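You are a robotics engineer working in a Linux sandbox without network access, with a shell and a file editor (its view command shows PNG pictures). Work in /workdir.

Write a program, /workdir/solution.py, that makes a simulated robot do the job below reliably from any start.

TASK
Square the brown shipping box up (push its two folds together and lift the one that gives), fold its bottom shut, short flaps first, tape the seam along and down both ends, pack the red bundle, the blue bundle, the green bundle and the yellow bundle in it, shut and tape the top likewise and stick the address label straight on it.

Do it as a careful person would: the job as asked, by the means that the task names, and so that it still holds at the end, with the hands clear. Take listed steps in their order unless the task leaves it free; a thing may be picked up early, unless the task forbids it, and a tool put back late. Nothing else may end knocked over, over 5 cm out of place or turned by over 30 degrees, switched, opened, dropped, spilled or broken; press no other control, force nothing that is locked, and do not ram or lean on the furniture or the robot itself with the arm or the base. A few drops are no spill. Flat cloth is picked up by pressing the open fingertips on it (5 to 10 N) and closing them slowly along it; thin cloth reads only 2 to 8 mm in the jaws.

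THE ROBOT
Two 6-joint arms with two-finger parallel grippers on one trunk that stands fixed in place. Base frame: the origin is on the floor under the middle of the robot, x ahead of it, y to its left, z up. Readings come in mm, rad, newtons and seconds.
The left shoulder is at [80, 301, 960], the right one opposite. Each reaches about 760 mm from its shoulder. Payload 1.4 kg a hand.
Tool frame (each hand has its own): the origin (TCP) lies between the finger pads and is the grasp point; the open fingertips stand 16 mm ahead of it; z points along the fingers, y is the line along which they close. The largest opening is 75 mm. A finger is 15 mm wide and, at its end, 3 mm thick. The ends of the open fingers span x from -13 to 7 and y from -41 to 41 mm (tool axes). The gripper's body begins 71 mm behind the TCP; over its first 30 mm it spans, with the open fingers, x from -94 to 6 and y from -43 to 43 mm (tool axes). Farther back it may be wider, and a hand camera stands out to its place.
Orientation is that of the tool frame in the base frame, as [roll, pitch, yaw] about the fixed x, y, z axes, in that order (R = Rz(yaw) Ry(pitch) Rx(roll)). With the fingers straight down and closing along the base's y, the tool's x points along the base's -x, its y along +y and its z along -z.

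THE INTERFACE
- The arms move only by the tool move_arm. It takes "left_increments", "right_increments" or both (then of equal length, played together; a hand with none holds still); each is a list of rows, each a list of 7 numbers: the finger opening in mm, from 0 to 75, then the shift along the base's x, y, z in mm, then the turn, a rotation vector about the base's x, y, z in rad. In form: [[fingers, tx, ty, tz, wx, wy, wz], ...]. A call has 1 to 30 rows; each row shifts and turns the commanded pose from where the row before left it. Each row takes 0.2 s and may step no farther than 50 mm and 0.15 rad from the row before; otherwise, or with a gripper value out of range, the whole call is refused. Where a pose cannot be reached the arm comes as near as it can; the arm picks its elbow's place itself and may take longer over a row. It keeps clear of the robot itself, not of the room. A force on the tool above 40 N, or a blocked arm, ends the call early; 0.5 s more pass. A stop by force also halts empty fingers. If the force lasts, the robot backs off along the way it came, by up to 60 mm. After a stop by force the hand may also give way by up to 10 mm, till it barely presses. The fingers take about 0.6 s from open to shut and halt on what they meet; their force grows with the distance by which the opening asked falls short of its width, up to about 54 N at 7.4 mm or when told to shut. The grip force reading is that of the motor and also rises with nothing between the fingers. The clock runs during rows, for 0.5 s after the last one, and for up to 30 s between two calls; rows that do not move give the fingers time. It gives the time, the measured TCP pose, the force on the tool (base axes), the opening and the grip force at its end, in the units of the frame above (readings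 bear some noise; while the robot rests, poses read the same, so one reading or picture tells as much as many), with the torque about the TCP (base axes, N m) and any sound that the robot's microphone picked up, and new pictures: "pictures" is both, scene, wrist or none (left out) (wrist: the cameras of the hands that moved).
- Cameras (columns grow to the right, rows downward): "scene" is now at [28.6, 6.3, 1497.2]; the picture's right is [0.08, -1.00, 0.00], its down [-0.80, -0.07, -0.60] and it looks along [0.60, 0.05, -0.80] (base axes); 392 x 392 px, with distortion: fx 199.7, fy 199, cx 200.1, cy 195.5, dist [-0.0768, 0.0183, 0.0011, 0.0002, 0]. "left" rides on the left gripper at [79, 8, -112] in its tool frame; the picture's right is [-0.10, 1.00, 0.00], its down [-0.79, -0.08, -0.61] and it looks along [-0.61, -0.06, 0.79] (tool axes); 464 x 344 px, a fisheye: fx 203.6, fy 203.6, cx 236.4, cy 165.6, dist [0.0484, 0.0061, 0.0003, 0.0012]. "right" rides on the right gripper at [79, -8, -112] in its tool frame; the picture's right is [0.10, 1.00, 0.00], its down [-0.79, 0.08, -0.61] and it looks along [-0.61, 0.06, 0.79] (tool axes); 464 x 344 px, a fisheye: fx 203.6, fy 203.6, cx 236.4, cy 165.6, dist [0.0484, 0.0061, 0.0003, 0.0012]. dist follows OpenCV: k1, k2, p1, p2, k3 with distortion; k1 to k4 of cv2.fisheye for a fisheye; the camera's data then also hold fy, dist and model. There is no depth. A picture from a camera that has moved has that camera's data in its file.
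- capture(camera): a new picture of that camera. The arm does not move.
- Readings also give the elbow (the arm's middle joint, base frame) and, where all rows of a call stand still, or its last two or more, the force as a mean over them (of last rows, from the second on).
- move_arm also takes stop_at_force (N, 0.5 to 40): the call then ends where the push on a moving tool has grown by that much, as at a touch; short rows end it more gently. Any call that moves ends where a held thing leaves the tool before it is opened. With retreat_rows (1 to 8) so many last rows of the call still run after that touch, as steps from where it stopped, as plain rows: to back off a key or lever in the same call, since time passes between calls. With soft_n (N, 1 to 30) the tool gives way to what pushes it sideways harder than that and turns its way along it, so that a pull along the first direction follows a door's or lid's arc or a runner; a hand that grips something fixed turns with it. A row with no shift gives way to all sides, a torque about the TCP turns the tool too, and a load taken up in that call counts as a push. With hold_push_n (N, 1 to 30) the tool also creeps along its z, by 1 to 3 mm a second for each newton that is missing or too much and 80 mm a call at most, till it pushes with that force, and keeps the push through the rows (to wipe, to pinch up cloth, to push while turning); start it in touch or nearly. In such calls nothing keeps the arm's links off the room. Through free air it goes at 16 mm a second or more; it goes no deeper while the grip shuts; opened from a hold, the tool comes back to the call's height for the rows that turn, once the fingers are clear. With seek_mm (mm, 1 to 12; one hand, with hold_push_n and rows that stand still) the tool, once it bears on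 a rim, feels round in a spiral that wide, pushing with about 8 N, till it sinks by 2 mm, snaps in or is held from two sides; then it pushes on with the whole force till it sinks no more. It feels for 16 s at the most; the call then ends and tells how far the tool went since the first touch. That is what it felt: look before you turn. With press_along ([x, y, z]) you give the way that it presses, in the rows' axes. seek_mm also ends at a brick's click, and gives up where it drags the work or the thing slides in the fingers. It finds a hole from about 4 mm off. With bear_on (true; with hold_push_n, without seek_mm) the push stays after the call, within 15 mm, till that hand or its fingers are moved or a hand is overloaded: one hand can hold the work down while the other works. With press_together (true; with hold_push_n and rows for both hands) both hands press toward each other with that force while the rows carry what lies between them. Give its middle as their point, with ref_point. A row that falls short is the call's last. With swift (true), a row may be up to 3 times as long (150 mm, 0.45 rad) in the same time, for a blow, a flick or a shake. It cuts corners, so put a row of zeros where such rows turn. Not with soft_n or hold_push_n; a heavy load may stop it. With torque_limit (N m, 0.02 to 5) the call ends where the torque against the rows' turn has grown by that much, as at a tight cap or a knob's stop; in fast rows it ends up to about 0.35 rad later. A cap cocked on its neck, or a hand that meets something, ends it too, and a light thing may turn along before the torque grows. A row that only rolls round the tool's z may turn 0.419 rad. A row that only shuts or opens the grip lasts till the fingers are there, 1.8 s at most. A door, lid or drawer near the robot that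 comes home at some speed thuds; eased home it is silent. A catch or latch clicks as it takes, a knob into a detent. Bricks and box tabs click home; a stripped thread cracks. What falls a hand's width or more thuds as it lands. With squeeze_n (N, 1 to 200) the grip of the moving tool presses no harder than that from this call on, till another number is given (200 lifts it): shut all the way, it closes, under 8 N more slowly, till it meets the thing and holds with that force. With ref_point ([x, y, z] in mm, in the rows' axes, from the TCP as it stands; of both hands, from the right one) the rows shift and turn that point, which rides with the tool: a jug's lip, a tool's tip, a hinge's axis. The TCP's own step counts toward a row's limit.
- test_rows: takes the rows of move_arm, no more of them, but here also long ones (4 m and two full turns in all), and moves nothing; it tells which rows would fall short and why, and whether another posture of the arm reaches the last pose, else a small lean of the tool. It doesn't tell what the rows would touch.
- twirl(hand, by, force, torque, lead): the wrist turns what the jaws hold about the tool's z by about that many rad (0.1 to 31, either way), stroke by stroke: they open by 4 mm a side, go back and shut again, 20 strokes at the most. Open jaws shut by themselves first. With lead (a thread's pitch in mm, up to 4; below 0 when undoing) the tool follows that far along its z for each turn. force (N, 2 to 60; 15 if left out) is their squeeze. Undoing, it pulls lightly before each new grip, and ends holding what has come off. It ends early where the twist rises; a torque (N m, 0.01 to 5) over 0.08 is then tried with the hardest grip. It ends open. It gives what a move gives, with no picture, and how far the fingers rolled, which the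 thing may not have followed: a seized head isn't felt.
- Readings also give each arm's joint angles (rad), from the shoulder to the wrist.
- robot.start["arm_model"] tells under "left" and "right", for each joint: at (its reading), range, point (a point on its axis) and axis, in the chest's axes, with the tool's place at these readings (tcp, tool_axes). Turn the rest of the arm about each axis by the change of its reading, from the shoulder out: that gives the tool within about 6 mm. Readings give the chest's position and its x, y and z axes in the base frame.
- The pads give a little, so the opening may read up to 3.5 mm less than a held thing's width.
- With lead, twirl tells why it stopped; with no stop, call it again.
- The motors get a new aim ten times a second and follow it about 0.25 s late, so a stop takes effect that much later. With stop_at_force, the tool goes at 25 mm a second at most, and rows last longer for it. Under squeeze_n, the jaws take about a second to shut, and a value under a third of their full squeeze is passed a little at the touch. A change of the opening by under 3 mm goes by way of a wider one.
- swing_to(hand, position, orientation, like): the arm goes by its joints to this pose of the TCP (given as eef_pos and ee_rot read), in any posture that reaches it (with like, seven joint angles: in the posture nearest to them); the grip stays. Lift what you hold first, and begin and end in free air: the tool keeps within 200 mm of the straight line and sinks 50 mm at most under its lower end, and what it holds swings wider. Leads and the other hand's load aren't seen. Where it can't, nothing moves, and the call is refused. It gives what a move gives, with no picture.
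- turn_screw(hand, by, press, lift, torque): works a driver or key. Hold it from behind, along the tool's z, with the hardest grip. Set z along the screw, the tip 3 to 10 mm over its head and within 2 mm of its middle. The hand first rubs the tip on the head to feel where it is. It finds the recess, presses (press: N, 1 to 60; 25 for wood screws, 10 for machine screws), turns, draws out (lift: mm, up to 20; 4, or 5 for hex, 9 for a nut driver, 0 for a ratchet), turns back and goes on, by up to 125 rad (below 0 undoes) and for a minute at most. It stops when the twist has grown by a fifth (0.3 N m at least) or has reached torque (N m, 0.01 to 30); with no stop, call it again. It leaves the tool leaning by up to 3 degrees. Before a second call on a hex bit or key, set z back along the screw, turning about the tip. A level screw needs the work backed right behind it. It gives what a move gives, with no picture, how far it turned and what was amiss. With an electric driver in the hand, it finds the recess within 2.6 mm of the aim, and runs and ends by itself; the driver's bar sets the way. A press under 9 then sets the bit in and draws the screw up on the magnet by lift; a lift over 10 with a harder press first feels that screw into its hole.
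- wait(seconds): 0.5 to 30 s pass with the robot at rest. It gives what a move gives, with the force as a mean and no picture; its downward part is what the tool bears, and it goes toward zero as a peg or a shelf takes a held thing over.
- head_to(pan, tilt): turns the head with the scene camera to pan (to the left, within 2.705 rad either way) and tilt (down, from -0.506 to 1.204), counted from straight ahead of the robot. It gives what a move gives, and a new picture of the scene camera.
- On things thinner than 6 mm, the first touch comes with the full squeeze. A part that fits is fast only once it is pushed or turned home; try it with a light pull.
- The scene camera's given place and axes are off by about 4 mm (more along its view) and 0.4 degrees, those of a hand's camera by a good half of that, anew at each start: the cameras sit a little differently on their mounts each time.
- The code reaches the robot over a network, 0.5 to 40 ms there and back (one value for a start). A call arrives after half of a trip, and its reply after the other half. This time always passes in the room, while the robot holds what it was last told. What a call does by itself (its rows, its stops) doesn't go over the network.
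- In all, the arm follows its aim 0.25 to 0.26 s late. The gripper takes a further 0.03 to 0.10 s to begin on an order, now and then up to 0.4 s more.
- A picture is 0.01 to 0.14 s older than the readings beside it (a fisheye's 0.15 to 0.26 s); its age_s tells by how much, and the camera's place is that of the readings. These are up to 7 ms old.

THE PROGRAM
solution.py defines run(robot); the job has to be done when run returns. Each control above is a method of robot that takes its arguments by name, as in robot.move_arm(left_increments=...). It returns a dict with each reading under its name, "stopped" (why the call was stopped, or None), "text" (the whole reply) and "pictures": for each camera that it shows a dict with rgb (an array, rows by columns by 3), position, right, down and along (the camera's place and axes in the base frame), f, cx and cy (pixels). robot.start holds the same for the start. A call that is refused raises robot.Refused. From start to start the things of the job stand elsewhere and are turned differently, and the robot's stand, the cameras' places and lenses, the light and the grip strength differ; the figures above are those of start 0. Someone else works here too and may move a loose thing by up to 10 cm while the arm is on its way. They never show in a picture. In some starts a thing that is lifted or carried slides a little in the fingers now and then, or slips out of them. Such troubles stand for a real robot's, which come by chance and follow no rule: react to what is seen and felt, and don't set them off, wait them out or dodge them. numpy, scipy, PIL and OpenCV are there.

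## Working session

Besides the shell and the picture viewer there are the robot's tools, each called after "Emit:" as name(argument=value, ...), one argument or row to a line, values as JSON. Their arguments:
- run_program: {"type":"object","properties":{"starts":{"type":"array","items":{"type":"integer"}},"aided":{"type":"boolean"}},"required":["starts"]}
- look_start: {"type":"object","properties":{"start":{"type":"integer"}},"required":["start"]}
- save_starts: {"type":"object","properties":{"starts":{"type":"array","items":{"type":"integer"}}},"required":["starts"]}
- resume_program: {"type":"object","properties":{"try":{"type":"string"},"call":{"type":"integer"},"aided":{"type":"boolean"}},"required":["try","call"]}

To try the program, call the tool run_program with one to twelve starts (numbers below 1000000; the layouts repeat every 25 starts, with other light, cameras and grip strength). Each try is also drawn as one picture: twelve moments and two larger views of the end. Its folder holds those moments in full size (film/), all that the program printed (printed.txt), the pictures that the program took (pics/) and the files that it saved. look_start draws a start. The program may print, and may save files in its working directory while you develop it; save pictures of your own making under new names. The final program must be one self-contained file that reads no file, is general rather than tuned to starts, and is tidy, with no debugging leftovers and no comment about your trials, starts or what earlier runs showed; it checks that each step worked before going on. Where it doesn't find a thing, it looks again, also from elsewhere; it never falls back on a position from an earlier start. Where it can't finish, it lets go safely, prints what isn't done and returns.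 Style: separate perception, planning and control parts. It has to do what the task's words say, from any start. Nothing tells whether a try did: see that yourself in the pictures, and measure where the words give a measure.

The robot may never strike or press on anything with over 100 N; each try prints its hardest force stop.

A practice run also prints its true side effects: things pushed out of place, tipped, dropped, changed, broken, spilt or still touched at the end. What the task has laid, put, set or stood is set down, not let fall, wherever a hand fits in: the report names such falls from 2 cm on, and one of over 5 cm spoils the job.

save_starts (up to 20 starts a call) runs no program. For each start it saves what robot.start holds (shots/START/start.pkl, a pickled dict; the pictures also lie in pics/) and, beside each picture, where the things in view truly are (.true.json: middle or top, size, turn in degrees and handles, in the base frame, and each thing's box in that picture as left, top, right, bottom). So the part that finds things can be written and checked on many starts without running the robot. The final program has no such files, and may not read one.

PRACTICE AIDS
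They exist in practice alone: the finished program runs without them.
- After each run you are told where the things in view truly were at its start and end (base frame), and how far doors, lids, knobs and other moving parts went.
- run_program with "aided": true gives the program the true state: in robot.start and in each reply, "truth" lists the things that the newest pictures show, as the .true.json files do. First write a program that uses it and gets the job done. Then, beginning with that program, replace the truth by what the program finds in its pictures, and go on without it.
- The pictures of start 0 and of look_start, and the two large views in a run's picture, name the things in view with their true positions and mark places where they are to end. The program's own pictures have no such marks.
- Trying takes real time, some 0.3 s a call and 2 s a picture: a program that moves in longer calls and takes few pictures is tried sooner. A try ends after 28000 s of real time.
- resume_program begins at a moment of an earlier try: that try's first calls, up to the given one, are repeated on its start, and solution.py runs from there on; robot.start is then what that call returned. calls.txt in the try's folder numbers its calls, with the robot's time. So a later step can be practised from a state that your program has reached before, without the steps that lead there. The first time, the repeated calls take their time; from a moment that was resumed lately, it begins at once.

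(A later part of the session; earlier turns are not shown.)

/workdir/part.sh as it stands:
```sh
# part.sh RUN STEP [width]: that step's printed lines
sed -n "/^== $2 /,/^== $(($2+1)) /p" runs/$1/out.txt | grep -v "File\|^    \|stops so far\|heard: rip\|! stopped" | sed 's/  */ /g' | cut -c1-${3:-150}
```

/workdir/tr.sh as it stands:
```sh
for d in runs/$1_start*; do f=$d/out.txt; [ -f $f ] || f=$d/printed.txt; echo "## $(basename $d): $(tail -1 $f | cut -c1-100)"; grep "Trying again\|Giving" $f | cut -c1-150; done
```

Emit:
run_program(
  starts=[199,200,201,202,204,205,209,211,215,218,219,221],
  aided=true,
)

```text
start 199: the program ran to its end; ended at 1103 s after 648 calls; force stops 0; side effects: none; picture: runs/085_start199/film.png
truly, at the start (base frame, mm): red bundle middle [502.0, 371.0, 757.0], turned -11.0 degrees; brown shipping box inside top [377.0, 128.0, 828.0], turned -85.0 degrees; blue bundle middle [350.0, 460.0, 757.0], turned -62.0 degrees; green bundle middle [602.0, 513.0, 757.0], turned 45.0 degrees; yellow bundle middle [657.0, 325.0, 757.0], turned 92.0 degrees; address label middle [341.0, -461.0, 815.0], turned -76.0 degrees; brown shipping box back bottom flap middle [342.0, -46.0, 752.0], turned to 0.0 degrees (shut 90.0, open 0.0); brown shipping box front bottom flap middle [328.0, 124.0, 742.0], turned to 0.0 degrees (shut 90.0, open 0.0); brown shipping box back wall middle [435.0, -38.0, 752.0], turned to 178.0 degrees (shut 90.0, open 0.0); brown shipping box left bottom flap middle [329.0, 159.0, 749.0], turned to 0.0 degrees (shut 90.0, open 0.0); brown shipping box left wall middle [419.0, 166.0, 749.0], turned to 2.0 degrees (shut 90.0, open 0.0); brown shipping box back top flap middle [529.0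, -30.0, 752.0], turned to 0.0 degrees (shut 90.0, open 0.0); brown shipping box front top flap middle [515.0, 139.0, 742.0], turned to 0.0 degrees (shut 90.0, open 0.0); brown shipping box left top flap middle [508.0, 174.0, 749.0], turned to 0.0 degrees (shut 90.0, open 0.0); blue tape gun middle [558.0, -266.0, 769.0], turned 11.0 degrees
truly, at the end (base frame, mm): brown shipping box middle [446.0, 7.0, 792.0], turned 179.0 degrees; red bundle middle [486.0, 139.0, 764.0], turned 2.0 degrees; brown shipping box inside top [446.0, 94.0, 748.0], turned 179.0 degrees; blue bundle middle [486.0, 66.0, 764.0], turned -178.0 degrees; green bundle middle [494.0, 141.0, 798.0], turned 3.0 degrees; yellow bundle middle [496.0, 66.0, 798.0], turned 1.0 degrees; address label middle [441.0, 53.0, 845.0], turned -91.0 degrees; label feeder middle [366.0, -454.0, 777.0], turned -76.0 degrees
truly, parts that move: brown shipping box back bottom flap turns from 90 (shut) to 0 (open) degrees: 0 at the start, -0.1 to 90.3 on the way, 90 at the end; brown shipping box front bottom flap turns from 90 (shut) to 0 (open) degrees: 0 at the start, -2.1 to 90.3 on the way, 90 at the end; brown shipping box back wall turns from 90 (shut) to 0 (open) degrees: 178 at the start, 45 to 178 on the way, 92.2 at the end; brown shipping box left bottom flap turns from 90 (shut) to 0 (open) degrees: 0 at the start, 0 to 151.6 on the way, 89.7 at the end; brown shipping box left wall turns from 90 (shut) to 0 (open) degrees: 2 at the start, 2 to 135 on the way, 87.8 at the end; brown shipping box back top flap turns from 90 (shut) to 0 (open) degrees: 0 at the start, -10.3 to 90.3 on the way, 90 at the end; brown shipping box front top flap turns from 90 (shut) to 0 (open) degrees: 0 at the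 start, -1 to 90.3 on the way, 89.7 at the end; brown shipping box left top flap turns from 90 (shut) to 0 (open) degrees: 0 at the start, 0 to 105.2 on the way, 89.7 at the end

start 200: the program ran to its end; ended at 1114 s after 666 calls; force stops 0; side effects: none; picture: runs/085_start200/film.png
truly, at the start (base frame, mm): red bundle middle [516.0, 282.0, 757.0], turned -23.0 degrees; brown shipping box inside top [465.0, 60.0, 828.0], turned -90.0 degrees; blue bundle middle [388.0, 471.0, 757.0], turned 88.0 degrees; green bundle middle [700.0, 239.0, 757.0], turned 84.0 degrees; yellow bundle middle [550.0, 419.0, 757.0], turned -30.0 degrees; address label middle [569.0, -488.0, 815.0], turned -80.0 degrees; brown shipping box back bottom flap middle [416.0, -110.0, 752.0], turned to 0.0 degrees (shut 90.0, open 0.0); brown shipping box front bottom flap middle [416.0, 60.0, 742.0], turned to 0.0 degrees (shut 90.0, open 0.0); brown shipping box left bottom flap middle [420.0, 95.0, 749.0], turned to 0.0 degrees (shut 90.0, open 0.0); brown shipping box back wall middle [510.0, -110.0, 752.0], turned to 178.0 degrees (shut 90.0, open 0.0); brown shipping box left wall middle [510.0, 95.0, 749.0], turned to 2.0 degrees (shut 90.0, open 0.0); brown shipping box back top flap middle [604.0, -110.0, 752.0], turned to 0.0 degrees (shut 90.0, open 0.0); brown shipping box left top flap middle [600.0, 95.0, 749.0], turned to 0.0 degrees (shut 90.0, open 0.0); blue tape gun middle [536.0, -290.0, 769.0], turned -5.0 degrees
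truly, at the end (base frame, mm): brown shipping box middle [437.0, 7.0, 792.0], turned -180.0 degrees; address label middle [433.0, 56.0, 845.0], turned -89.0 degrees
truly, parts that move: brown shipping box back bottom flap turns from 90 (shut) to 0 (open) degrees: 0 at the start, -1.5 to 90.3 on the way, 90 at the end; brown shipping box front bottom flap turns from 90 (shut) to 0 (open) degrees: 0 at the start, -4.2 to 90.3 on the way, 90 at the end; brown shipping box left bottom flap turns from 90 (shut) to 0 (open) degrees: 0 at the start, 0 to 150.1 on the way, 89.7 at the end; brown shipping box back wall turns from 90 (shut) to 0 (open) degrees: 178 at the start, 45 to 178 on the way, 92.2 at the end; brown shipping box left wall turns from 90 (shut) to 0 (open) degrees: 2 at the start, 2 to 135 on the way, 87.8 at the end; brown shipping box back top flap turns from 90 (shut) to 0 (open) degrees: 0 at the start, -10.7 to 90.3 on the way, 90 at the end; brown shipping box left top flap turns from 90 (shut) to 0 (open) degrees: 0 at the start, -2.7 to 105.2 on the way, 89.7 at the end; brown shipping box front top flap turns from 90 (shut) to 0 (open) degrees: 0 at the start, -1.8 to 90.3 on the way, 89.8 at the end

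start 201: the program ran to its end; ended at 1121 s after 674 calls; force stops 0; side effects: none; picture: runs/085_start201/film.png
truly, at the start (base frame, mm): red bundle middle [452.0, 400.0, 757.0], turned 2.0 degrees; brown shipping box inside top [454.0, 226.0, 828.0], turned -91.0 degrees; blue bundle middle [502.0, 543.0, 757.0], turned 126.0 degrees; green bundle middle [739.0, 366.0, 757.0], turned -144.0 degrees; yellow bundle middle [625.0, 480.0, 757.0], turned 85.0 degrees; address label middle [511.0, -349.0, 815.0], turned -108.0 degrees; brown shipping box back bottom flap middle [402.0, 57.0, 752.0], turned to 0.0 degrees (shut 90.0, open 0.0); brown shipping box left bottom flap middle [409.0, 262.0, 749.0], turned to 0.0 degrees (shut 90.0, open 0.0); brown shipping box front bottom flap middle [404.0, 227.0, 742.0], turned to 0.0 degrees (shut 90.0, open 0.0); brown shipping box back wall middle [496.0, 55.0, 752.0], turned to 178.0 degrees (shut 90.0, open 0.0); brown shipping box left wall middle [499.0, 260.0, 749.0], turned to 2.0 degrees (shut 90.0, open 0.0); brown shipping box back top flap middle [590.0, 54.0, 752.0], turned to 0.0 degrees (shut 90.0, open 0.0); brown shipping box left top flap middle [589.0, 259.0, 749.0], turned to 0.0 degrees (shut 90.0, open 0.0); blue tape gun middle [565.0, -145.0, 769.0], turned -6.0 degrees
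truly, at the end (base frame, mm): brown shipping box middle [487.0, 7.0, 792.0], turned 179.0 degrees; red bundle middle [527.0, 135.0, 764.0], turned 0.0 degrees; brown shipping box inside top [488.0, 94.0, 748.0], turned 179.0 degrees; blue bundle middle [528.0, 65.0, 764.0], turned -180.0 degrees; green bundle middle [535.0, 138.0, 798.0], turned -179.0 degrees; yellow bundle middle [538.0, 66.0, 798.0], turned 2.0 degrees; address label middle [493.0, 53.0, 846.0], turned -93.0 degrees; label feeder middle [536.0, -357.0, 777.0], turned -108.0 degrees
truly, parts that move: brown shipping box back bottom flap turns from 90 (shut) to 0 (open) degrees: 0 at the start, 0 to 90.3 on the way, 90 at the end; brown shipping box left bottom flap turns from 90 (shut) to 0 (open) degrees: 0 at the start, 0 to 154.5 on the way, 89.7 at the end; brown shipping box front bottom flap turns from 90 (shut) to 0 (open) degrees: 0 at the start, -1 to 90.3 on the way, 90 at the end; brown shipping box back wall turns from 90 (shut) to 0 (open) degrees: 178 at the start, 45 to 178 on the way, 92.2 at the end; brown shipping box left wall turns from 90 (shut) to 0 (open) degrees: 2 at the start, 2 to 135 on the way, 87.8 at the end; brown shipping box back top flap turns from 90 (shut) to 0 (open) degrees: 0 at the start, -10.1 to 90.3 on the way, 90 at the end; brown shipping box left top flap turns from 90 (shut) to 0 (open) degrees: 0 at the start, 0 to 105.2 on the way, 89.7 at the end; brown shipping box front top flap turns from 90 (shut) to 0 (open) degrees: 0 at the start, -1 to 90.3 on the way, 90 at the end

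start 202: the program ran to its end; ended at 1100 s after 653 calls; force stops 0; side effects: none; picture: runs/085_start202/film.png
truly, at the start (base frame, mm): red bundle middle [523.0, 386.0, 757.0], turned -17.0 degrees; brown shipping box inside top [391.0, 93.0, 828.0], turned -97.0 degrees; blue bundle middle [322.0, 364.0, 757.0], turned 124.0 degrees; green bundle middle [534.0, 267.0, 757.0], turned 179.0 degrees; yellow bundle middle [424.0, 489.0, 757.0], turned 170.0 degrees; address label middle [500.0, -427.0, 815.0], turned -103.0 degrees; brown shipping box back bottom flap middle [322.0, -70.0, 752.0], turned to 0.0 degrees (shut 90.0, open 0.0); brown shipping box left bottom flap middle [350.0, 133.0, 749.0], turned to 0.0 degrees (shut 90.0, open 0.0); brown shipping box front bottom flap middle [342.0, 98.0, 742.0], turned to 0.0 degrees (shut 90.0, open 0.0); brown shipping box back wall middle [416.0, -81.0, 752.0], turned to 178.0 degrees (shut 90.0, open 0.0); brown shipping box left wall middle [439.0, 123.0, 749.0], turned to 2.0 degrees (shut 90.0, open 0.0); brown shipping box back top flap middle [509.0, -92.0, 752.0], turned to 0.0 degrees (shut 90.0, open 0.0); brown shipping box left top flap middle [528.0, 112.0, 749.0], turned to 0.0 degrees (shut 90.0, open 0.0); brown shipping box front top flap middle [528.0, 77.0, 742.0], turned to 0.0 degrees (shut 90.0, open 0.0); blue tape gun middle [436.0, -279.0, 769.0], turned -1.0 degrees
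truly, at the end (base frame, mm): brown shipping box middle [439.0, 5.0, 792.0], turned 179.0 degrees; red bundle middle [479.0, 135.0, 764.0], turned 2.0 degrees; brown shipping box inside top [440.0, 92.0, 748.0], turned 179.0 degrees; blue bundle middle [475.0, 64.0, 764.0], turned 180.0 degrees; green bundle middle [487.0, 136.0, 798.0], turned -179.0 degrees; yellow bundle middle [486.0, 59.0, 798.0], turned 178.0 degrees; address label middle [442.0, 48.0, 846.0], turned -92.0 degrees; label feeder middle [525.0, -433.0, 777.0], turned -103.0 degrees
truly, parts that move: brown shipping box back bottom flap turns from 90 (shut) to 0 (open) degrees: 0 at the start, 0 to 90.3 on the way, 90 at the end; brown shipping box left bottom flap turns from 90 (shut) to 0 (open) degrees: 0 at the start, 0 to 151.7 on the way, 89.7 at the end; brown shipping box front bottom flap turns from 90 (shut) to 0 (open) degrees: 0 at the start, -1.5 to 90.3 on the way, 90 at the end; brown shipping box back wall turns from 90 (shut) to 0 (open) degrees: 178 at the start, 45 to 178 on the way, 92.2 at the end; brown shipping box left wall turns from 90 (shut) to 0 (open) degrees: 2 at the start, 2 to 135 on the way, 87.8 at the end; brown shipping box back top flap turns from 90 (shut) to 0 (open) degrees: 0 at the start, -10.6 to 90.3 on the way, 90 at the end; brown shipping box left top flap turns from 90 (shut) to 0 (open) degrees: 0 at the start, -2.4 to 105.2 on the way, 89.7 at the end; brown shipping box front top flap turns from 90 (shut) to 0 (open) degrees: 0 at the start, -0.6 to 90.3 on the way, 89.7 at the end

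start 204: the program ran to its end; ended at 1186 s after 718 calls; force stops 0; side effects: none; picture: runs/085_start204/film.png
truly, at the start (base frame, mm): red bundle middle [454.0, 350.0, 757.0], turned 14.0 degrees; brown shipping box inside top [445.0, 159.0, 828.0], turned -88.0 degrees; blue bundle middle [510.0, 534.0, 757.0], turned 108.0 degrees; green bundle middle [744.0, 361.0, 757.0], turned 179.0 degrees; yellow bundle middle [689.0, 492.0, 757.0], turned -36.0 degrees; address label middle [548.0, -399.0, 815.0], turned -100.0 degrees; brown shipping box back bottom flap middle [403.0, -13.0, 752.0], turned to 0.0 degrees (shut 90.0, open 0.0); brown shipping box left bottom flap middle [398.0, 192.0, 749.0], turned to 0.0 degrees (shut 90.0, open 0.0); brown shipping box front bottom flap middle [396.0, 157.0, 742.0], turned to 0.0 degrees (shut 90.0, open 0.0); brown shipping box left wall middle [488.0, 195.0, 749.0], turned to 2.0 degrees (shut 90.0, open 0.0); brown shipping box back wall middle [496.0, -9.0, 752.0], turned to 178.0 degrees (shut 90.0, open 0.0); brown shipping box left top flap middle [578.0, 199.0, 749.0], turned to 0.0 degrees (shut 90.0, open 0.0); brown shipping box back top flap middle [590.0, -6.0, 752.0], turned to 0.0 degrees (shut 90.0, open 0.0); blue tape gun middle [571.0, -214.0, 769.0], turned -1.0 degrees
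truly, at the end (base frame, mm): brown shipping box middle [482.0, 6.0, 792.0], turned 180.0 degrees; red bundle middle [522.0, 141.0, 764.0], turned -1.0 degrees; brown shipping box inside top [482.0, 93.0, 748.0], turned 180.0 degrees; blue bundle middle [522.0, 67.0, 764.0], turned -180.0 degrees; green bundle middle [528.0, 140.0, 798.0], turned 180.0 degrees; yellow bundle middle [531.0, 65.0, 798.0], turned 1.0 degrees; address label middle [482.0, 48.0, 845.0], turned -91.0 degrees
truly, parts that move: brown shipping box back bottom flap turns from 90 (shut) to 0 (open) degrees: 0 at the start, 0 to 90.3 on the way, 90 at the end; brown shipping box left bottom flap turns from 90 (shut) to 0 (open) degrees: 0 at the start, 0 to 153.9 on the way, 89.7 at the end; brown shipping box front bottom flap turns from 90 (shut) to 0 (open) degrees: 0 at the start, -2 to 90.3 on the way, 90 at the end; brown shipping box left wall turns from 90 (shut) to 0 (open) degrees: 2 at the start, 2 to 135 on the way, 87.8 at the end; brown shipping box back wall turns from 90 (shut) to 0 (open) degrees: 178 at the start, 45 to 178 on the way, 92.2 at the end; brown shipping box left top flap turns from 90 (shut) to 0 (open) degrees: 0 at the start, -0.5 to 105.2 on the way, 89.8 at the end; brown shipping box back top flap turns from 90 (shut) to 0 (open) degrees: 0 at the start, -10 to 90.3 on the way, 90 at the end; brown shipping box front top flap turns from 90 (shut) to 0 (open) degrees: 0 at the start, -1 to 90.3 on the way, 90.1 at the end

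start 205: the program ran to its end; ended at 1142 s after 699 calls; force stops 0; side effects: none; picture: runs/085_start205/film.png
truly, at the start (base frame, mm): brown shipping box middle [345.0, 127.0, 742.0], turned -87.0 degrees; red bundle middle [381.0, 362.0, 757.0], turned 18.0 degrees; brown shipping box inside top [300.0, 124.0, 828.0], turned -87.0 degrees; blue bundle middle [339.0, 519.0, 757.0], turned 68.0 degrees; green bundle middle [563.0, 322.0, 757.0], turned -127.0 degrees; yellow bundle middle [517.0, 492.0, 757.0], turned -91.0 degrees; address label middle [290.0, -396.0, 815.0], turned -84.0 degrees; brown shipping box back bottom flap middle [260.0, -48.0, 752.0], turned to 0.0 degrees (shut 90.0, open 0.0); brown shipping box back wall middle [354.0, -43.0, 752.0], turned to 178.0 degrees (shut 90.0, open 0.0); brown shipping box front bottom flap middle [251.0, 121.0, 742.0], turned to 0.0 degrees (shut 90.0, open 0.0); brown shipping box left bottom flap middle [253.0, 157.0, 749.0], turned to 0.0 degrees (shut 90.0, open 0.0); brown shipping box left wall middle [343.0, 162.0, 749.0], turned to 2.0 degrees (shut 90.0, open 0.0); brown shipping box back top flap middle [448.0, -38.0, 752.0], turned to 0.0 degrees (shut 90.0, open 0.0); brown shipping box front top flap middle [438.0, 132.0, 742.0], turned to 0.0 degrees (shut 90.0, open 0.0); brown shipping box left top flap middle [432.0, 167.0, 749.0], turned to 0.0 degrees (shut 90.0, open 0.0); blue tape gun middle [421.0, -229.0, 769.0], turned 7.0 degrees
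truly, at the end (base frame, mm): brown shipping box middle [445.0, 2.0, 792.0], turned 179.0 degrees; red bundle middle [490.0, 132.0, 764.0], turned 1.0 degrees; brown shipping box inside top [446.0, 89.0, 748.0], turned 179.0 degrees; blue bundle middle [492.0, 58.0, 764.0], turned 1.0 degrees; green bundle middle [493.0, 133.0, 798.0], turned -180.0 degrees; yellow bundle middle [495.0, 58.0, 798.0], turned 180.0 degrees; address label middle [442.0, 49.0, 845.0], turned -90.0 degrees; label feeder middle [316.0, -393.0, 777.0], turned -84.0 degrees
truly, parts that move: brown shipping box back bottom flap turns from 90 (shut) to 0 (open) degrees: 0 at the start, -0.6 to 90.3 on the way, 90 at the end; brown shipping box back wall turns from 90 (shut) to 0 (open) degrees: 178 at the start, 45 to 178 on the way, 92.2 at the end; brown shipping box front bottom flap turns from 90 (shut) to 0 (open) degrees: 0 at the start, -1.4 to 90.3 on the way, 90 at the end; brown shipping box left bottom flap turns from 90 (shut) to 0 (open) degrees: 0 at the start, 0 to 153.9 on the way, 89.7 at the end; brown shipping box left wall turns from 90 (shut) to 0 (open) degrees: 2 at the start, 2 to 135 on the way, 87.8 at the end; brown shipping box back top flap turns from 90 (shut) to 0 (open) degrees: 0 at the start, -10.5 to 90.3 on the way, 90 at the end; brown shipping box front top flap turns from 90 (shut) to 0 (open) degrees: 0 at the start, -0.3 to 90.3 on the way, 89.9 at the end; brown shipping box left top flap turns from 90 (shut) to 0 (open) degrees: 0 at the start, -2.3 to 105.2 on the way, 89.7 at the end

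start 209: the program ran to its end; ended at 1224 s after 734 calls; force stops 0; side effects: none; picture: runs/085_start209/film.png
truly, at the start (base frame, mm): brown shipping box middle [472.0, 145.0, 742.0], turned -74.0 degrees; red bundle middle [683.0, 198.0, 757.0], turned 96.0 degrees; brown shipping box inside top [429.0, 133.0, 828.0], turned -74.0 degrees; blue bundle middle [477.0, 403.0, 757.0], turned 95.0 degrees; green bundle middle [574.0, 369.0, 757.0], turned 115.0 degrees; yellow bundle middle [718.0, 472.0, 757.0], turned 119.0 degrees; address label middle [557.0, -465.0, 815.0], turned -98.0 degrees; brown shipping box back bottom flap middle [427.0, -44.0, 752.0], turned to 0.0 degrees (shut 90.0, open 0.0); brown shipping box front bottom flap middle [381.0, 119.0, 742.0], turned to 0.0 degrees (shut 90.0, open 0.0); brown shipping box left bottom flap middle [376.0, 154.0, 749.0], turned to 0.0 degrees (shut 90.0, open 0.0); brown shipping box back wall middle [517.0, -19.0, 752.0], turned to 178.0 degrees (shut 90.0, open 0.0); brown shipping box left wall middle [462.0, 178.0, 749.0], turned to 2.0 degrees (shut 90.0, open 0.0); brown shipping box back top flap middle [608.0, 6.0, 752.0], turned to 0.0 degrees (shut 90.0, open 0.0); brown shipping box left top flap middle [549.0, 203.0, 749.0], turned to 0.0 degrees (shut 90.0, open 0.0)
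truly, at the end (base frame, mm): brown shipping box middle [440.0, 8.0, 792.0], turned 180.0 degrees; red bundle middle [480.0, 142.0, 764.0], turned -179.0 degrees; brown shipping box inside top [441.0, 95.0, 748.0], turned 180.0 degrees; blue bundle middle [484.0, 70.0, 764.0], turned 0.0 degrees; green bundle middle [488.0, 141.0, 798.0], turned -178.0 degrees; yellow bundle middle [491.0, 68.0, 798.0], turned -180.0 degrees; address label middle [440.0, 54.0, 845.0], turned -90.0 degrees
truly, parts that move: brown shipping box back bottom flap turns from 90 (shut) to 0 (open) degrees: 0 at the start, -1.3 to 90.3 on the way, 90 at the end; brown shipping box front bottom flap turns from 90 (shut) to 0 (open) degrees: 0 at the start, -1.4 to 90.3 on the way, 90 at the end; brown shipping box left bottom flap turns from 90 (shut) to 0 (open) degrees: 0 at the start, 0 to 153.3 on the way, 89.7 at the end; brown shipping box back wall turns from 90 (shut) to 0 (open) degrees: 178 at the start, 45 to 178 on the way, 92.2 at the end; brown shipping box left wall turns from 90 (shut) to 0 (open) degrees: 2 at the start, 2 to 135 on the way, 87.8 at the end; brown shipping box back top flap turns from 90 (shut) to 0 (open) degrees: 0 at the start, -10.2 to 90.3 on the way, 90 at the end; brown shipping box left top flap turns from 90 (shut) to 0 (open) degrees: 0 at the start, 0 to 105.2 on the way, 89.7 at the end; brown shipping box front top flap turns from 90 (shut) to 0 (open) degrees: 0 at the start, -1.1 to 90.3 on the way, 89.9 at the end

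start 211: the program ran to its end; ended at 937 s after 440 calls; force stops 0; side effects: none; picture: runs/085_start211/film.png
truly, at the start (base frame, mm): red bundle middle [451.0, 224.0, 757.0], turned -163.0 degrees; brown shipping box inside top [415.0, 10.0, 828.0], turned -90.0 degrees; blue bundle middle [369.0, 366.0, 757.0], turned 157.0 degrees; green bundle middle [608.0, 211.0, 757.0], turned -113.0 degrees; yellow bundle middle [552.0, 377.0, 757.0], turned 79.0 degrees; address label middle [435.0, -520.0, 815.0], turned -90.0 degrees; brown shipping box front bottom flap middle [366.0, 10.0, 742.0], turned to 0.0 degrees (shut 90.0, open 0.0); brown shipping box back bottom flap middle [366.0, -160.0, 752.0], turned to 0.0 degrees (shut 90.0, open 0.0); brown shipping box left bottom flap middle [370.0, 45.0, 749.0], turned to 0.0 degrees (shut 90.0, open 0.0); brown shipping box back wall middle [460.0, -160.0, 752.0], turned to 178.0 degrees (shut 90.0, open 0.0); brown shipping box left wall middle [460.0, 45.0, 749.0], turned to 2.0 degrees (shut 90.0, open 0.0); brown shipping box front top flap middle [554.0, 10.0, 742.0], turned to 0.0 degrees (shut 90.0, open 0.0); brown shipping box back top flap middle [554.0, -160.0, 752.0], turned to 0.0 degrees (shut 90.0, open 0.0); brown shipping box left top flap middle [550.0, 45.0, 749.0], turned to 0.0 degrees (shut 90.0, open 0.0); blue tape gun middle [473.0, -376.0, 769.0], turned 2.0 degrees
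truly, at the end (base frame, mm): brown shipping box middle [462.0, -20.0, 876.0], turned -7.0 degrees; red bundle middle [427.0, 466.0, 757.0], turned 175.0 degrees; brown shipping box inside top [473.0, 66.0, 921.0], turned -7.0 degrees; blue bundle middle [328.0, 412.0, 757.0], turned 174.0 degrees; green bundle middle [680.0, 192.0, 757.0], turned -102.0 degrees; yellow bundle middle [552.0, 377.0, 757.0], turned 79.0 degrees; address label middle [435.0, -520.0, 815.0], turned -90.0 degrees; blue tape gun middle [627.0, -148.0, 794.0], turned 142.0 degrees; brown shipping box front bottom flap middle [466.0, 13.0, 955.0], turned to 50.6 degrees (shut 90.0, open 0.0); brown shipping box right bottom flap middle [554.0, 57.0, 922.0], turned to 91.2 degrees (shut 90.0, open 0.0); brown shipping box front top flap middle [462.0, -20.0, 783.0], turned to 0.1 degrees (shut 90.0, open 0.0); brown shipping box right top flap middle [597.0, 50.0, 787.0], turned to -0.0 degrees (shut 90.0, open 0.0); brown shipping box back bottom flap middle [486.0, 117.0, 953.0], turned to 52.7 degrees (shut 90.0, open 0.0); brown shipping box left bottom flap middle [398.0, 74.0, 924.0], turned to 89.3 degrees (shut 90.0, open 0.0); leaflet middle [846.0, -69.0, 873.0], turned -88.0 degrees; brown shipping box back wall middle [490.0, 151.0, 876.0], turned to 92.3 degrees (shut 90.0, open 0.0)
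truly, parts that move: brown shipping box front bottom flap turns from 90 (shut) to 0 (open) degrees: 0 at the start, -3.9 to 90.3 on the way, 50.6 at the end; brown shipping box back bottom flap turns from 90 (shut) to 0 (open) degrees: 0 at the start, 0 to 90.3 on the way, 52.7 at the end; brown shipping box left bottom flap turns from 90 (shut) to 0 (open) degrees: 0 at the start, 0 to 151.3 on the way, 89.3 at the end; brown shipping box back wall turns from 90 (shut) to 0 (open) degrees: 178 at the start, 45 to 178 on the way, 92.3 at the end; brown shipping box left wall turns from 90 (shut) to 0 (open) degrees: 2 at the start, 2 to 135 on the way, 87.7 at the end; brown shipping box front top flap turns from 90 (shut) to 0 (open) degrees: 0 at the start, -1.8 to 1.1 on the way, 0.1 at the end; brown shipping box back top flap turns from 90 (shut) to 0 (open) degrees: 0 at the start, 0 to 1.7 on the way, 1.3 at the end; brown shipping box left top flap turns from 90 (shut) to 0 (open) degrees: 0 at the start, 0 to 0.6 on the way, 0.6 at the end

start 215: the program ran to its end; ended at 1115 s after 670 calls; force stops 0; side effects: none; picture: runs/085_start215/film.png
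truly, at the start (base frame, mm): red bundle middle [313.0, 309.0, 757.0], turned -164.0 degrees; brown shipping box inside top [392.0, 70.0, 828.0], turned -94.0 degrees; blue bundle middle [415.0, 498.0, 757.0], turned 19.0 degrees; green bundle middle [531.0, 251.0, 757.0], turned -19.0 degrees; yellow bundle middle [509.0, 371.0, 757.0], turned 156.0 degrees; address label middle [456.0, -493.0, 815.0], turned -126.0 degrees; brown shipping box back bottom flap middle [332.0, -96.0, 752.0], turned to 0.0 degrees (shut 90.0, open 0.0); brown shipping box front bottom flap middle [343.0, 73.0, 742.0], turned to 0.0 degrees (shut 90.0, open 0.0); brown shipping box left bottom flap middle [349.0, 108.0, 749.0], turned to 0.0 degrees (shut 90.0, open 0.0); brown shipping box back wall middle [425.0, -102.0, 752.0], turned to 178.0 degrees (shut 90.0, open 0.0); brown shipping box left wall middle [439.0, 102.0, 749.0], turned to 2.0 degrees (shut 90.0, open 0.0); brown shipping box left top flap middle [528.0, 96.0, 749.0], turned to 0.0 degrees (shut 90.0, open 0.0); brown shipping box back top flap middle [519.0, -108.0, 752.0], turned to 0.0 degrees (shut 90.0, open 0.0); brown shipping box front top flap middle [530.0, 61.0, 742.0], turned to 0.0 degrees (shut 90.0, open 0.0); blue tape gun middle [452.0, -312.0, 769.0], turned -4.0 degrees
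truly, at the end (base frame, mm): brown shipping box middle [441.0, 9.0, 792.0], turned 180.0 degrees; red bundle middle [477.0, 142.0, 764.0], turned -178.0 degrees; brown shipping box inside top [441.0, 96.0, 748.0], turned 180.0 degrees; blue bundle middle [485.0, 66.0, 764.0], turned 0.0 degrees; green bundle middle [489.0, 141.0, 798.0], turned 1.0 degrees; yellow bundle middle [491.0, 66.0, 798.0], turned -180.0 degrees; address label middle [444.0, 51.0, 845.0], turned -90.0 degrees; label feeder middle [477.0, -508.0, 777.0], turned -126.0 degrees; blue tape gun middle [455.0, -309.0, 769.0], turned -4.0 degrees
truly, parts that move: brown shipping box back bottom flap turns from 90 (shut) to 0 (open) degrees: 0 at the start, 0 to 90.3 on the way, 90 at the end; brown shipping box front bottom flap turns from 90 (shut) to 0 (open) degrees: 0 at the start, -3.2 to 90.3 on the way, 90 at the end; brown shipping box left bottom flap turns from 90 (shut) to 0 (open) degrees: 0 at the start, 0 to 151.4 on the way, 89.7 at the end; brown shipping box back wall turns from 90 (shut) to 0 (open) degrees: 178 at the start, 45 to 178 on the way, 92.2 at the end; brown shipping box left wall turns from 90 (shut) to 0 (open) degrees: 2 at the start, 2 to 135 on the way, 87.8 at the end; brown shipping box left top flap turns from 90 (shut) to 0 (open) degrees: 0 at the start, 0 to 105.2 on the way, 89.7 at the end; brown shipping box back top flap turns from 90 (shut) to 0 (open) degrees: 0 at the start, -10.1 to 90.3 on the way, 90 at the end; brown shipping box front top flap turns from 90 (shut) to 0 (open) degrees: 0 at the start, -1.5 to 90.3 on the way, 89.7 at the end

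start 218: the program ran to its end; ended at 1173 s after 707 calls; force stops 0; side effects: none; picture: runs/085_start218/film.png
truly, at the start (base frame, mm): red bundle middle [339.0, 324.0, 757.0], turned -179.0 degrees; brown shipping box inside top [402.0, 110.0, 828.0], turned -89.0 degrees; blue bundle middle [341.0, 440.0, 757.0], turned 157.0 degrees; green bundle middle [543.0, 494.0, 757.0], turned -18.0 degrees; yellow bundle middle [563.0, 364.0, 757.0], turned 54.0 degrees; address label middle [449.0, -427.0, 815.0], turned -127.0 degrees; label feeder middle [470.0, -442.0, 777.0], turned -127.0 degrees; blue tape gun middle [422.0, -245.0, 769.0], turned 1.0 degrees; brown shipping box left bottom flap middle [356.0, 144.0, 749.0], turned to 0.0 degrees (shut 90.0, open 0.0); brown shipping box front bottom flap middle [352.0, 109.0, 742.0], turned to 0.0 degrees (shut 90.0, open 0.0); brown shipping box left wall middle [446.0, 146.0, 749.0], turned to 2.0 degrees (shut 90.0, open 0.0); brown shipping box right bottom flap middle [360.0, -96.0, 745.0], turned to -0.0 degrees (shut 90.0, open 0.0); brown shipping box back bottom flap middle [355.0, -61.0, 752.0], turned to 0.0 degrees (shut 90.0, open 0.0); brown shipping box left top flap middle [536.0, 147.0, 749.0], turned to 0.0 degrees (shut 90.0, open 0.0); brown shipping box back wall middle [449.0, -59.0, 752.0], turned to 178.0 degrees (shut 90.0, open 0.0); brown shipping box back top flap middle [543.0, -57.0, 752.0], turned to 0.0 degrees (shut 90.0, open 0.0)
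truly, at the end (base frame, mm): brown shipping box middle [442.0, 5.0, 792.0], turned 180.0 degrees; red bundle middle [483.0, 139.0, 764.0], turned -179.0 degrees; brown shipping box inside top [443.0, 92.0, 748.0], turned 180.0 degrees; blue bundle middle [478.0, 65.0, 764.0], turned -179.0 degrees; green bundle middle [489.0, 136.0, 798.0], turned -1.0 degrees; yellow bundle middle [491.0, 63.0, 798.0], turned 1.0 degrees; address label middle [439.0, 49.0, 846.0], turned -91.0 degrees; label feeder middle [470.0, -442.0, 777.0], turned -127.0 degrees
truly, parts that move: brown shipping box left bottom flap turns from 90 (shut) to 0 (open) degrees: 0 at the start, 0 to 152.3 on the way, 89.7 at the end; brown shipping box front bottom flap turns from 90 (shut) to 0 (open) degrees: 0 at the start, 0 to 90.3 on the way, 90 at the end; brown shipping box left wall turns from 90 (shut) to 0 (open) degrees: 2 at the start, 2 to 135 on the way, 87.8 at the end; brown shipping box right bottom flap turns from 90 (shut) to 0 (open) degrees: -0 at the start, -0 to 152.4 on the way, 89.7 at the end; brown shipping box back bottom flap turns from 90 (shut) to 0 (open) degrees: 0 at the start, 0 to 90.3 on the way, 90 at the end; brown shipping box left top flap turns from 90 (shut) to 0 (open) degrees: 0 at the start, -3.5 to 105.2 on the way, 89.7 at the end; brown shipping box back wall turns from 90 (shut) to 0 (open) degrees: 178 at the start, 45 to 178 on the way, 92.2 at the end; brown shipping box back top flap turns from 90 (shut) to 0 (open) degrees: 0 at the start, -9.7 to 90.3 on the way, 90 at the end

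start 219: the program ran to its end; ended at 1118 s after 661 calls; force stops 0; side effects: none; picture: runs/085_start219/film.png
truly, at the start (base frame, mm): brown shipping box middle [446.0, 40.0, 742.0], turned -77.0 degrees; red bundle middle [484.0, 256.0, 757.0], turned 108.0 degrees; brown shipping box inside top [403.0, 30.0, 828.0], turned -77.0 degrees; blue bundle middle [409.0, 463.0, 757.0], turned 8.0 degrees; green bundle middle [659.0, 259.0, 757.0], turned -145.0 degrees; yellow bundle middle [672.0, 436.0, 757.0], turned 142.0 degrees; address label middle [567.0, -515.0, 815.0], turned -77.0 degrees; brown shipping box front bottom flap middle [355.0, 18.0, 742.0], turned to 0.0 degrees (shut 90.0, open 0.0); brown shipping box left bottom flap middle [350.0, 53.0, 749.0], turned to 0.0 degrees (shut 90.0, open 0.0); brown shipping box back bottom flap middle [394.0, -147.0, 752.0], turned to 0.0 degrees (shut 90.0, open 0.0); brown shipping box left wall middle [438.0, 74.0, 749.0], turned to 2.0 degrees (shut 90.0, open 0.0); brown shipping box back wall middle [485.0, -125.0, 752.0], turned to 178.0 degrees (shut 90.0, open 0.0); brown shipping box left top flap middle [525.0, 95.0, 749.0], turned to 0.0 degrees (shut 90.0, open 0.0); brown shipping box front top flap middle [537.0, 62.0, 742.0], turned to 0.0 degrees (shut 90.0, open 0.0); brown shipping box back top flap middle [576.0, -104.0, 752.0], turned to 0.0 degrees (shut 90.0, open 0.0)
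truly, at the end (base frame, mm): brown shipping box middle [441.0, 6.0, 792.0], turned 180.0 degrees; red bundle middle [478.0, 138.0, 764.0], turned -179.0 degrees; brown shipping box inside top [442.0, 93.0, 748.0], turned 180.0 degrees; blue bundle middle [478.0, 65.0, 764.0], turned 0.0 degrees; green bundle middle [488.0, 138.0, 798.0], turned -179.0 degrees; yellow bundle middle [491.0, 65.0, 798.0], turned -178.0 degrees; address label middle [440.0, 48.0, 845.0], turned -91.0 degrees
truly, parts that move: brown shipping box front bottom flap turns from 90 (shut) to 0 (open) degrees: 0 at the start, -4.8 to 90.3 on the way, 90 at the end; brown shipping box left bottom flap turns from 90 (shut) to 0 (open) degrees: 0 at the start, 0 to 152.6 on the way, 89.7 at the end; brown shipping box back bottom flap turns from 90 (shut) to 0 (open) degrees: 0 at the start, 0 to 90.3 on the way, 90 at the end; brown shipping box left wall turns from 90 (shut) to 0 (open) degrees: 2 at the start, 2 to 135 on the way, 87.8 at the end; brown shipping box back wall turns from 90 (shut) to 0 (open) degrees: 178 at the start, 45 to 178 on the way, 92.2 at the end; brown shipping box left top flap turns from 90 (shut) to 0 (open) degrees: 0 at the start, -2.3 to 105.2 on the way, 89.7 at the end; brown shipping box front top flap turns from 90 (shut) to 0 (open) degrees: 0 at the start, -2.5 to 90.3 on the way, 90 at the end; brown shipping box back top flap turns from 90 (shut) to 0 (open) degrees: 0 at the start, -10.2 to 90.3 on the way, 90 at the end

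start 221: the program ran to its end; ended at 1216 s after 737 calls; force stops 0; side effects: none; picture: runs/085_start221/film.png
truly, at the start (base frame, mm): red bundle middle [742.0, 162.0, 757.0], turned -110.0 degrees; brown shipping box inside top [478.0, 141.0, 828.0], turned -78.0 degrees; blue bundle middle [468.0, 405.0, 757.0], turned -7.0 degrees; green bundle middle [641.0, 351.0, 757.0], turned 9.0 degrees; yellow bundle middle [727.0, 434.0, 757.0], turned -7.0 degrees; address label middle [557.0, -405.0, 815.0], turned -119.0 degrees; brown shipping box back bottom flap middle [467.0, -36.0, 752.0], turned to 0.0 degrees (shut 90.0, open 0.0); brown shipping box front bottom flap middle [430.0, 130.0, 742.0], turned to 0.0 degrees (shut 90.0, open 0.0); brown shipping box left bottom flap middle [427.0, 166.0, 749.0], turned to 0.0 degrees (shut 90.0, open 0.0); brown shipping box back wall middle [559.0, -15.0, 752.0], turned to 178.0 degrees (shut 90.0, open 0.0); brown shipping box left wall middle [514.0, 185.0, 749.0], turned to 2.0 degrees (shut 90.0, open 0.0); brown shipping box back top flap middle [650.0, 5.0, 752.0], turned to 0.0 degrees (shut 90.0, open 0.0); brown shipping box left top flap middle [602.0, 204.0, 749.0], turned to 0.0 degrees (shut 90.0, open 0.0)
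truly, at the end (base frame, mm): brown shipping box middle [476.0, 7.0, 792.0], turned 180.0 degrees; red bundle middle [512.0, 140.0, 764.0], turned -178.0 degrees; brown shipping box inside top [477.0, 94.0, 748.0], turned 180.0 degrees; blue bundle middle [521.0, 66.0, 764.0], turned 1.0 degrees; green bundle middle [525.0, 139.0, 798.0], turned 2.0 degrees; yellow bundle middle [526.0, 66.0, 798.0], turned -1.0 degrees; address label middle [477.0, 52.0, 845.0], turned -92.0 degrees
truly, parts that move: brown shipping box back bottom flap turns from 90 (shut) to 0 (open) degrees: 0 at the start, 0 to 90.3 on the way, 90 at the end; brown shipping box front bottom flap turns from 90 (shut) to 0 (open) degrees: 0 at the start, -0.5 to 90.3 on the way, 90 at the end; brown shipping box left bottom flap turns from 90 (shut) to 0 (open) degrees: 0 at the start, 0 to 150.1 on the way, 89.7 at the end; brown shipping box back wall turns from 90 (shut) to 0 (open) degrees: 178 at the start, 45 to 178 on the way, 92.1 at the end; brown shipping box left wall turns from 90 (shut) to 0 (open) degrees: 2 at the start, 2 to 135 on the way, 87.9 at the end; brown shipping box back top flap turns from 90 (shut) to 0 (open) degrees: 0 at the start, -10 to 90.3 on the way, 90 at the end; brown shipping box left top flap turns from 90 (shut) to 0 (open) degrees: 0 at the start, 0 to 105.2 on the way, 89.7 at the end; brown shipping box right bottom flap turns from 90 (shut) to 0 (open) degrees: -0 at the start, -0 to 154.5 on the way, 89.7 at the end
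```

```bash
cd /workdir && ls && sh tr.sh 085 | head -120; grep -v " ok " tmp/f3.txt | head -30; wc -l tmp/f3.txt; pgrep -fa fake.py
```

```text
bak
boxseq.py
brief.py
dev.py
dry.py
ed.py
exp
fake.py
fake_eyes.py
fallen.py
fit.py
fk.sh
fkall.sh
flapsat.py
frc.py
gslips.py
jb.py
jerr.py
jumps.py
lab.py
labq.py
lagq.py
lane.py
legs.py
lid.py
lifts.py
mc.sh
mcs.sh
mk.py
mklay.py
old
out.sh
outs.sh
p_.py
part.sh
peel.py
percept.py
percept2.py
pics
pp.py
relayout.py
runs
seen.py
shots
show.py
slips.py
solution.py
sq.py
src
stance.py
stances.py
start0
stays.py
stays2.py
t3.py
t4.py
t5.py
t6.py
tapes.py
tips.py
tipsum.py
tmp
tr.sh
trace.py
tuck.py
turns.py
turns2.py
wall.py
zoom.py
## 085_start199: END call 648 real 1660 cpu 130
## 085_start200: END call 666 real 1684 cpu 139
## 085_start201: END call 674 real 1636 cpu 111
## 085_start202: END call 653 real 1626 cpu 126
## 085_start204: END call 718 real 1740 cpu 119
## 085_start205: END call 699 real 1641 cpu 128
Trying again: the robot stopped a move (stopped in row 7 (left hand): the held thing left the tool; the commanded pose is now the measured one).
## 085_start209: END call 734 real 1761 cpu 161
Trying again: the robot stopped a move (stopped in row 6 (left hand): the held thing left the tool; the commanded pose is now the measured one).
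## 085_start211: END call 440 real 1670 cpu 392
Trying again: the robot stopped a move (stopped in row 30 (right hand): the held thing left the tool; the commanded pose is now the measured one).
Trying again: there is no room or reach to draw the tape gun nearer.
Trying again: the tape gun doesn't stay where it was seen.
## 085_start215: END call 670 real 1665 cpu 136
Trying again: the fingers came down on top of the green bundle.
## 085_start218: END call 707 real 1735 cpu 136
## 085_start219: END call 661 real 1665 cpu 130
## 085_start221: END call 737 real 1715 cpu 140
Trying again: the right short flap doesn't fold far enough.
24 tmp/f3.txt
```

```bash
cd /workdir && sh part.sh 085_start211 5 | head -120
```

```text
== 5 taping the bottom [202] t=318
[204] see1 box [444 23] -26 moved2 tilt90
[205] tape ........................
[206] see1 box [443 22] -26 moved1 tilt90
[212] see2 gun [ 382 -393] 0 moved2 err[-4 5 -2] 
[225] see1 gun [ 310 -439] 48 moved11 err[-5 -2 2] 
[229] see2 gun [ 306 -436] 47 moved5 err[-9 1 1] 
 [235] STOP stopped in row 30 (right hand): the held thing left the tool; the commanded pose is now the measured one
 [235] ! heard: thud
Trying again: the robot stopped a move (stopped in row 30 (right hand): the held thing left the tool; the commanded pose is now the measured one).
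[241] stance 2 0.49 [685. -85. 773.] true [[687.0, -170.0, 772.0]] 90
[244] stance None None None true [[687.0, -170.0, 772.0]] 90
[246] see1 box [445 21] -28 moved2 tilt90
[247] tape ........................
[248] see1 box [445 21] -30 moved0 tilt90
[249] stance None None None true [[687.0, -170.0, 772.0]] 90
[252] stance None None None true [[687.0, -170.0, 772.0]] 90
[253] stance None None None true [[687.0, -170.0, 772.0]] 90
[253] see1 gun NOT FOUND 
[255] stance None None None true [[687.0, -170.0, 772.0]] 90
[255] see1 gun NOT FOUND 
[259] stance 4 0.47 [ 656. -156. 770.] true [[687.0, -170.0, 772.0]] 90
[259] see2 gun [ 656 -156] 164 err[-28 -6 -6] 
[264] see2 gun [ 708 -171] 171 moved54 err[ 24 -20 1] 
[269] see2 gun [ 683 -167] 170 moved25 err[ -1 -16 0] 
[273] see2 gun [ 703 -170] 169 moved20 err[ 19 -19 -1] 
[277] see2 gun [ 686 -167] 170 moved18 err[ 2 -16 0] 
[287] see1 gun [ 688 -201] 158 moved112 err[ 13 -24 -1] 
[292] see2 gun [ 677 -191] 162 moved15 err[ 2 -13 3] 
[302] see1 gun [ 691 -205] 155 moved128 err[ 14 -24 -2] 
[303] see1 gun [ 688 -203] 156 moved4 err[ 10 -22 -1] 
[307] see2 gun [ 675 -199] 158 moved14 err[ -3 -17 1] 
[316] see1 gun NOT FOUND 
[318] see1 gun NOT FOUND 
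[322] see2 gun [ 683 -180] 160 moved136 err[ -3 -13 0] 
[324] see1 gun [ 706 -189] 159 moved24 
[328] see2 gun [ 684 -184] 162 moved22 err[ -2 -17 2] 
[332] see2 gun [ 702 -188] 159 moved19 err[ 16 -21 -1] 
[336] see2 gun [ 689 -186] 160 moved14 err[ 3 -19 0] 
[346] see1 gun NOT FOUND 
[348] see1 gun [ 712 -210] 154 moved175 
[349] see1 gun [ 708 -210] 153 moved3 
[353] see2 gun [ 666 -197] 155 moved44 err[-25 -12 1] 
Trying again: there is no room or reach to draw the tape gun nearer.
[357] see1 box [454 38] -19 moved19 tilt90
[358] tape ........................
[359] see1 box [452 39] -20 moved2 tilt90
[360] see1 box [452 39] -19 moved1 tilt90
[362] see1 box [441 44] -19 moved12 err[-10 7 1] kb53 fb51 lb90 lw88 rb91 tilt90
[370] see1 gun [ 711 -206] 157 moved45 
[375] see2 gun [ 668 -195] 157 moved44 err[-22 -13 0] 
[379] see2 gun [ 712 -204] 158 moved45 err[ 22 -22 1] 
[383] see2 gun [ 679 -198] 159 moved34 err[-11 -16 2] 
[387] see2 gun [ 704 -205] 157 moved26 err[ 14 -23 0] 
Trying again: the tape gun doesn't stay where it was seen.
[391] see1 box [453 27] -26 moved19 tilt90
[392] tape ........................
[393] see1 box [452 28] -25 moved2 tilt90
[394] see1 gun [ 709 -207] 157 moved6 
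[398] see2 gun [ 697 -204] 156 moved13 err[ 6 -22 -1] 
[399] see1 gun [ 712 -211] 155 moved17 err[ 22 -30 -2] 
[403] see2 gun [ 677 -195] 159 moved39 err[-14 -13 2] 
[407] see2 gun [ 704 -204] 157 moved29 err[ 14 -23 0] 
[411] see2 gun [ 689 -200] 158 moved16 err[ -2 -19 1] 
[421] see1 gun NOT FOUND 
[423] see1 gun NOT FOUND 
[427] see2 gun [ 709 -213] 155 moved135 err[ 18 -27 -1] 
[432] see2 gun [ 701 -213] 154 moved8 err[ 10 -27 -2] 
 [440] STOP stopped in row 8 (right hand): the held thing left the tool; the commanded pose is now the measured one
Traceback (most recent call last):
<run_path>.Trouble: the robot stopped a move (stopped in row 8 (right hand): the held thing left the tool; the commanded pose is now the measured one)
END call 440 real 1670 cpu 392
```

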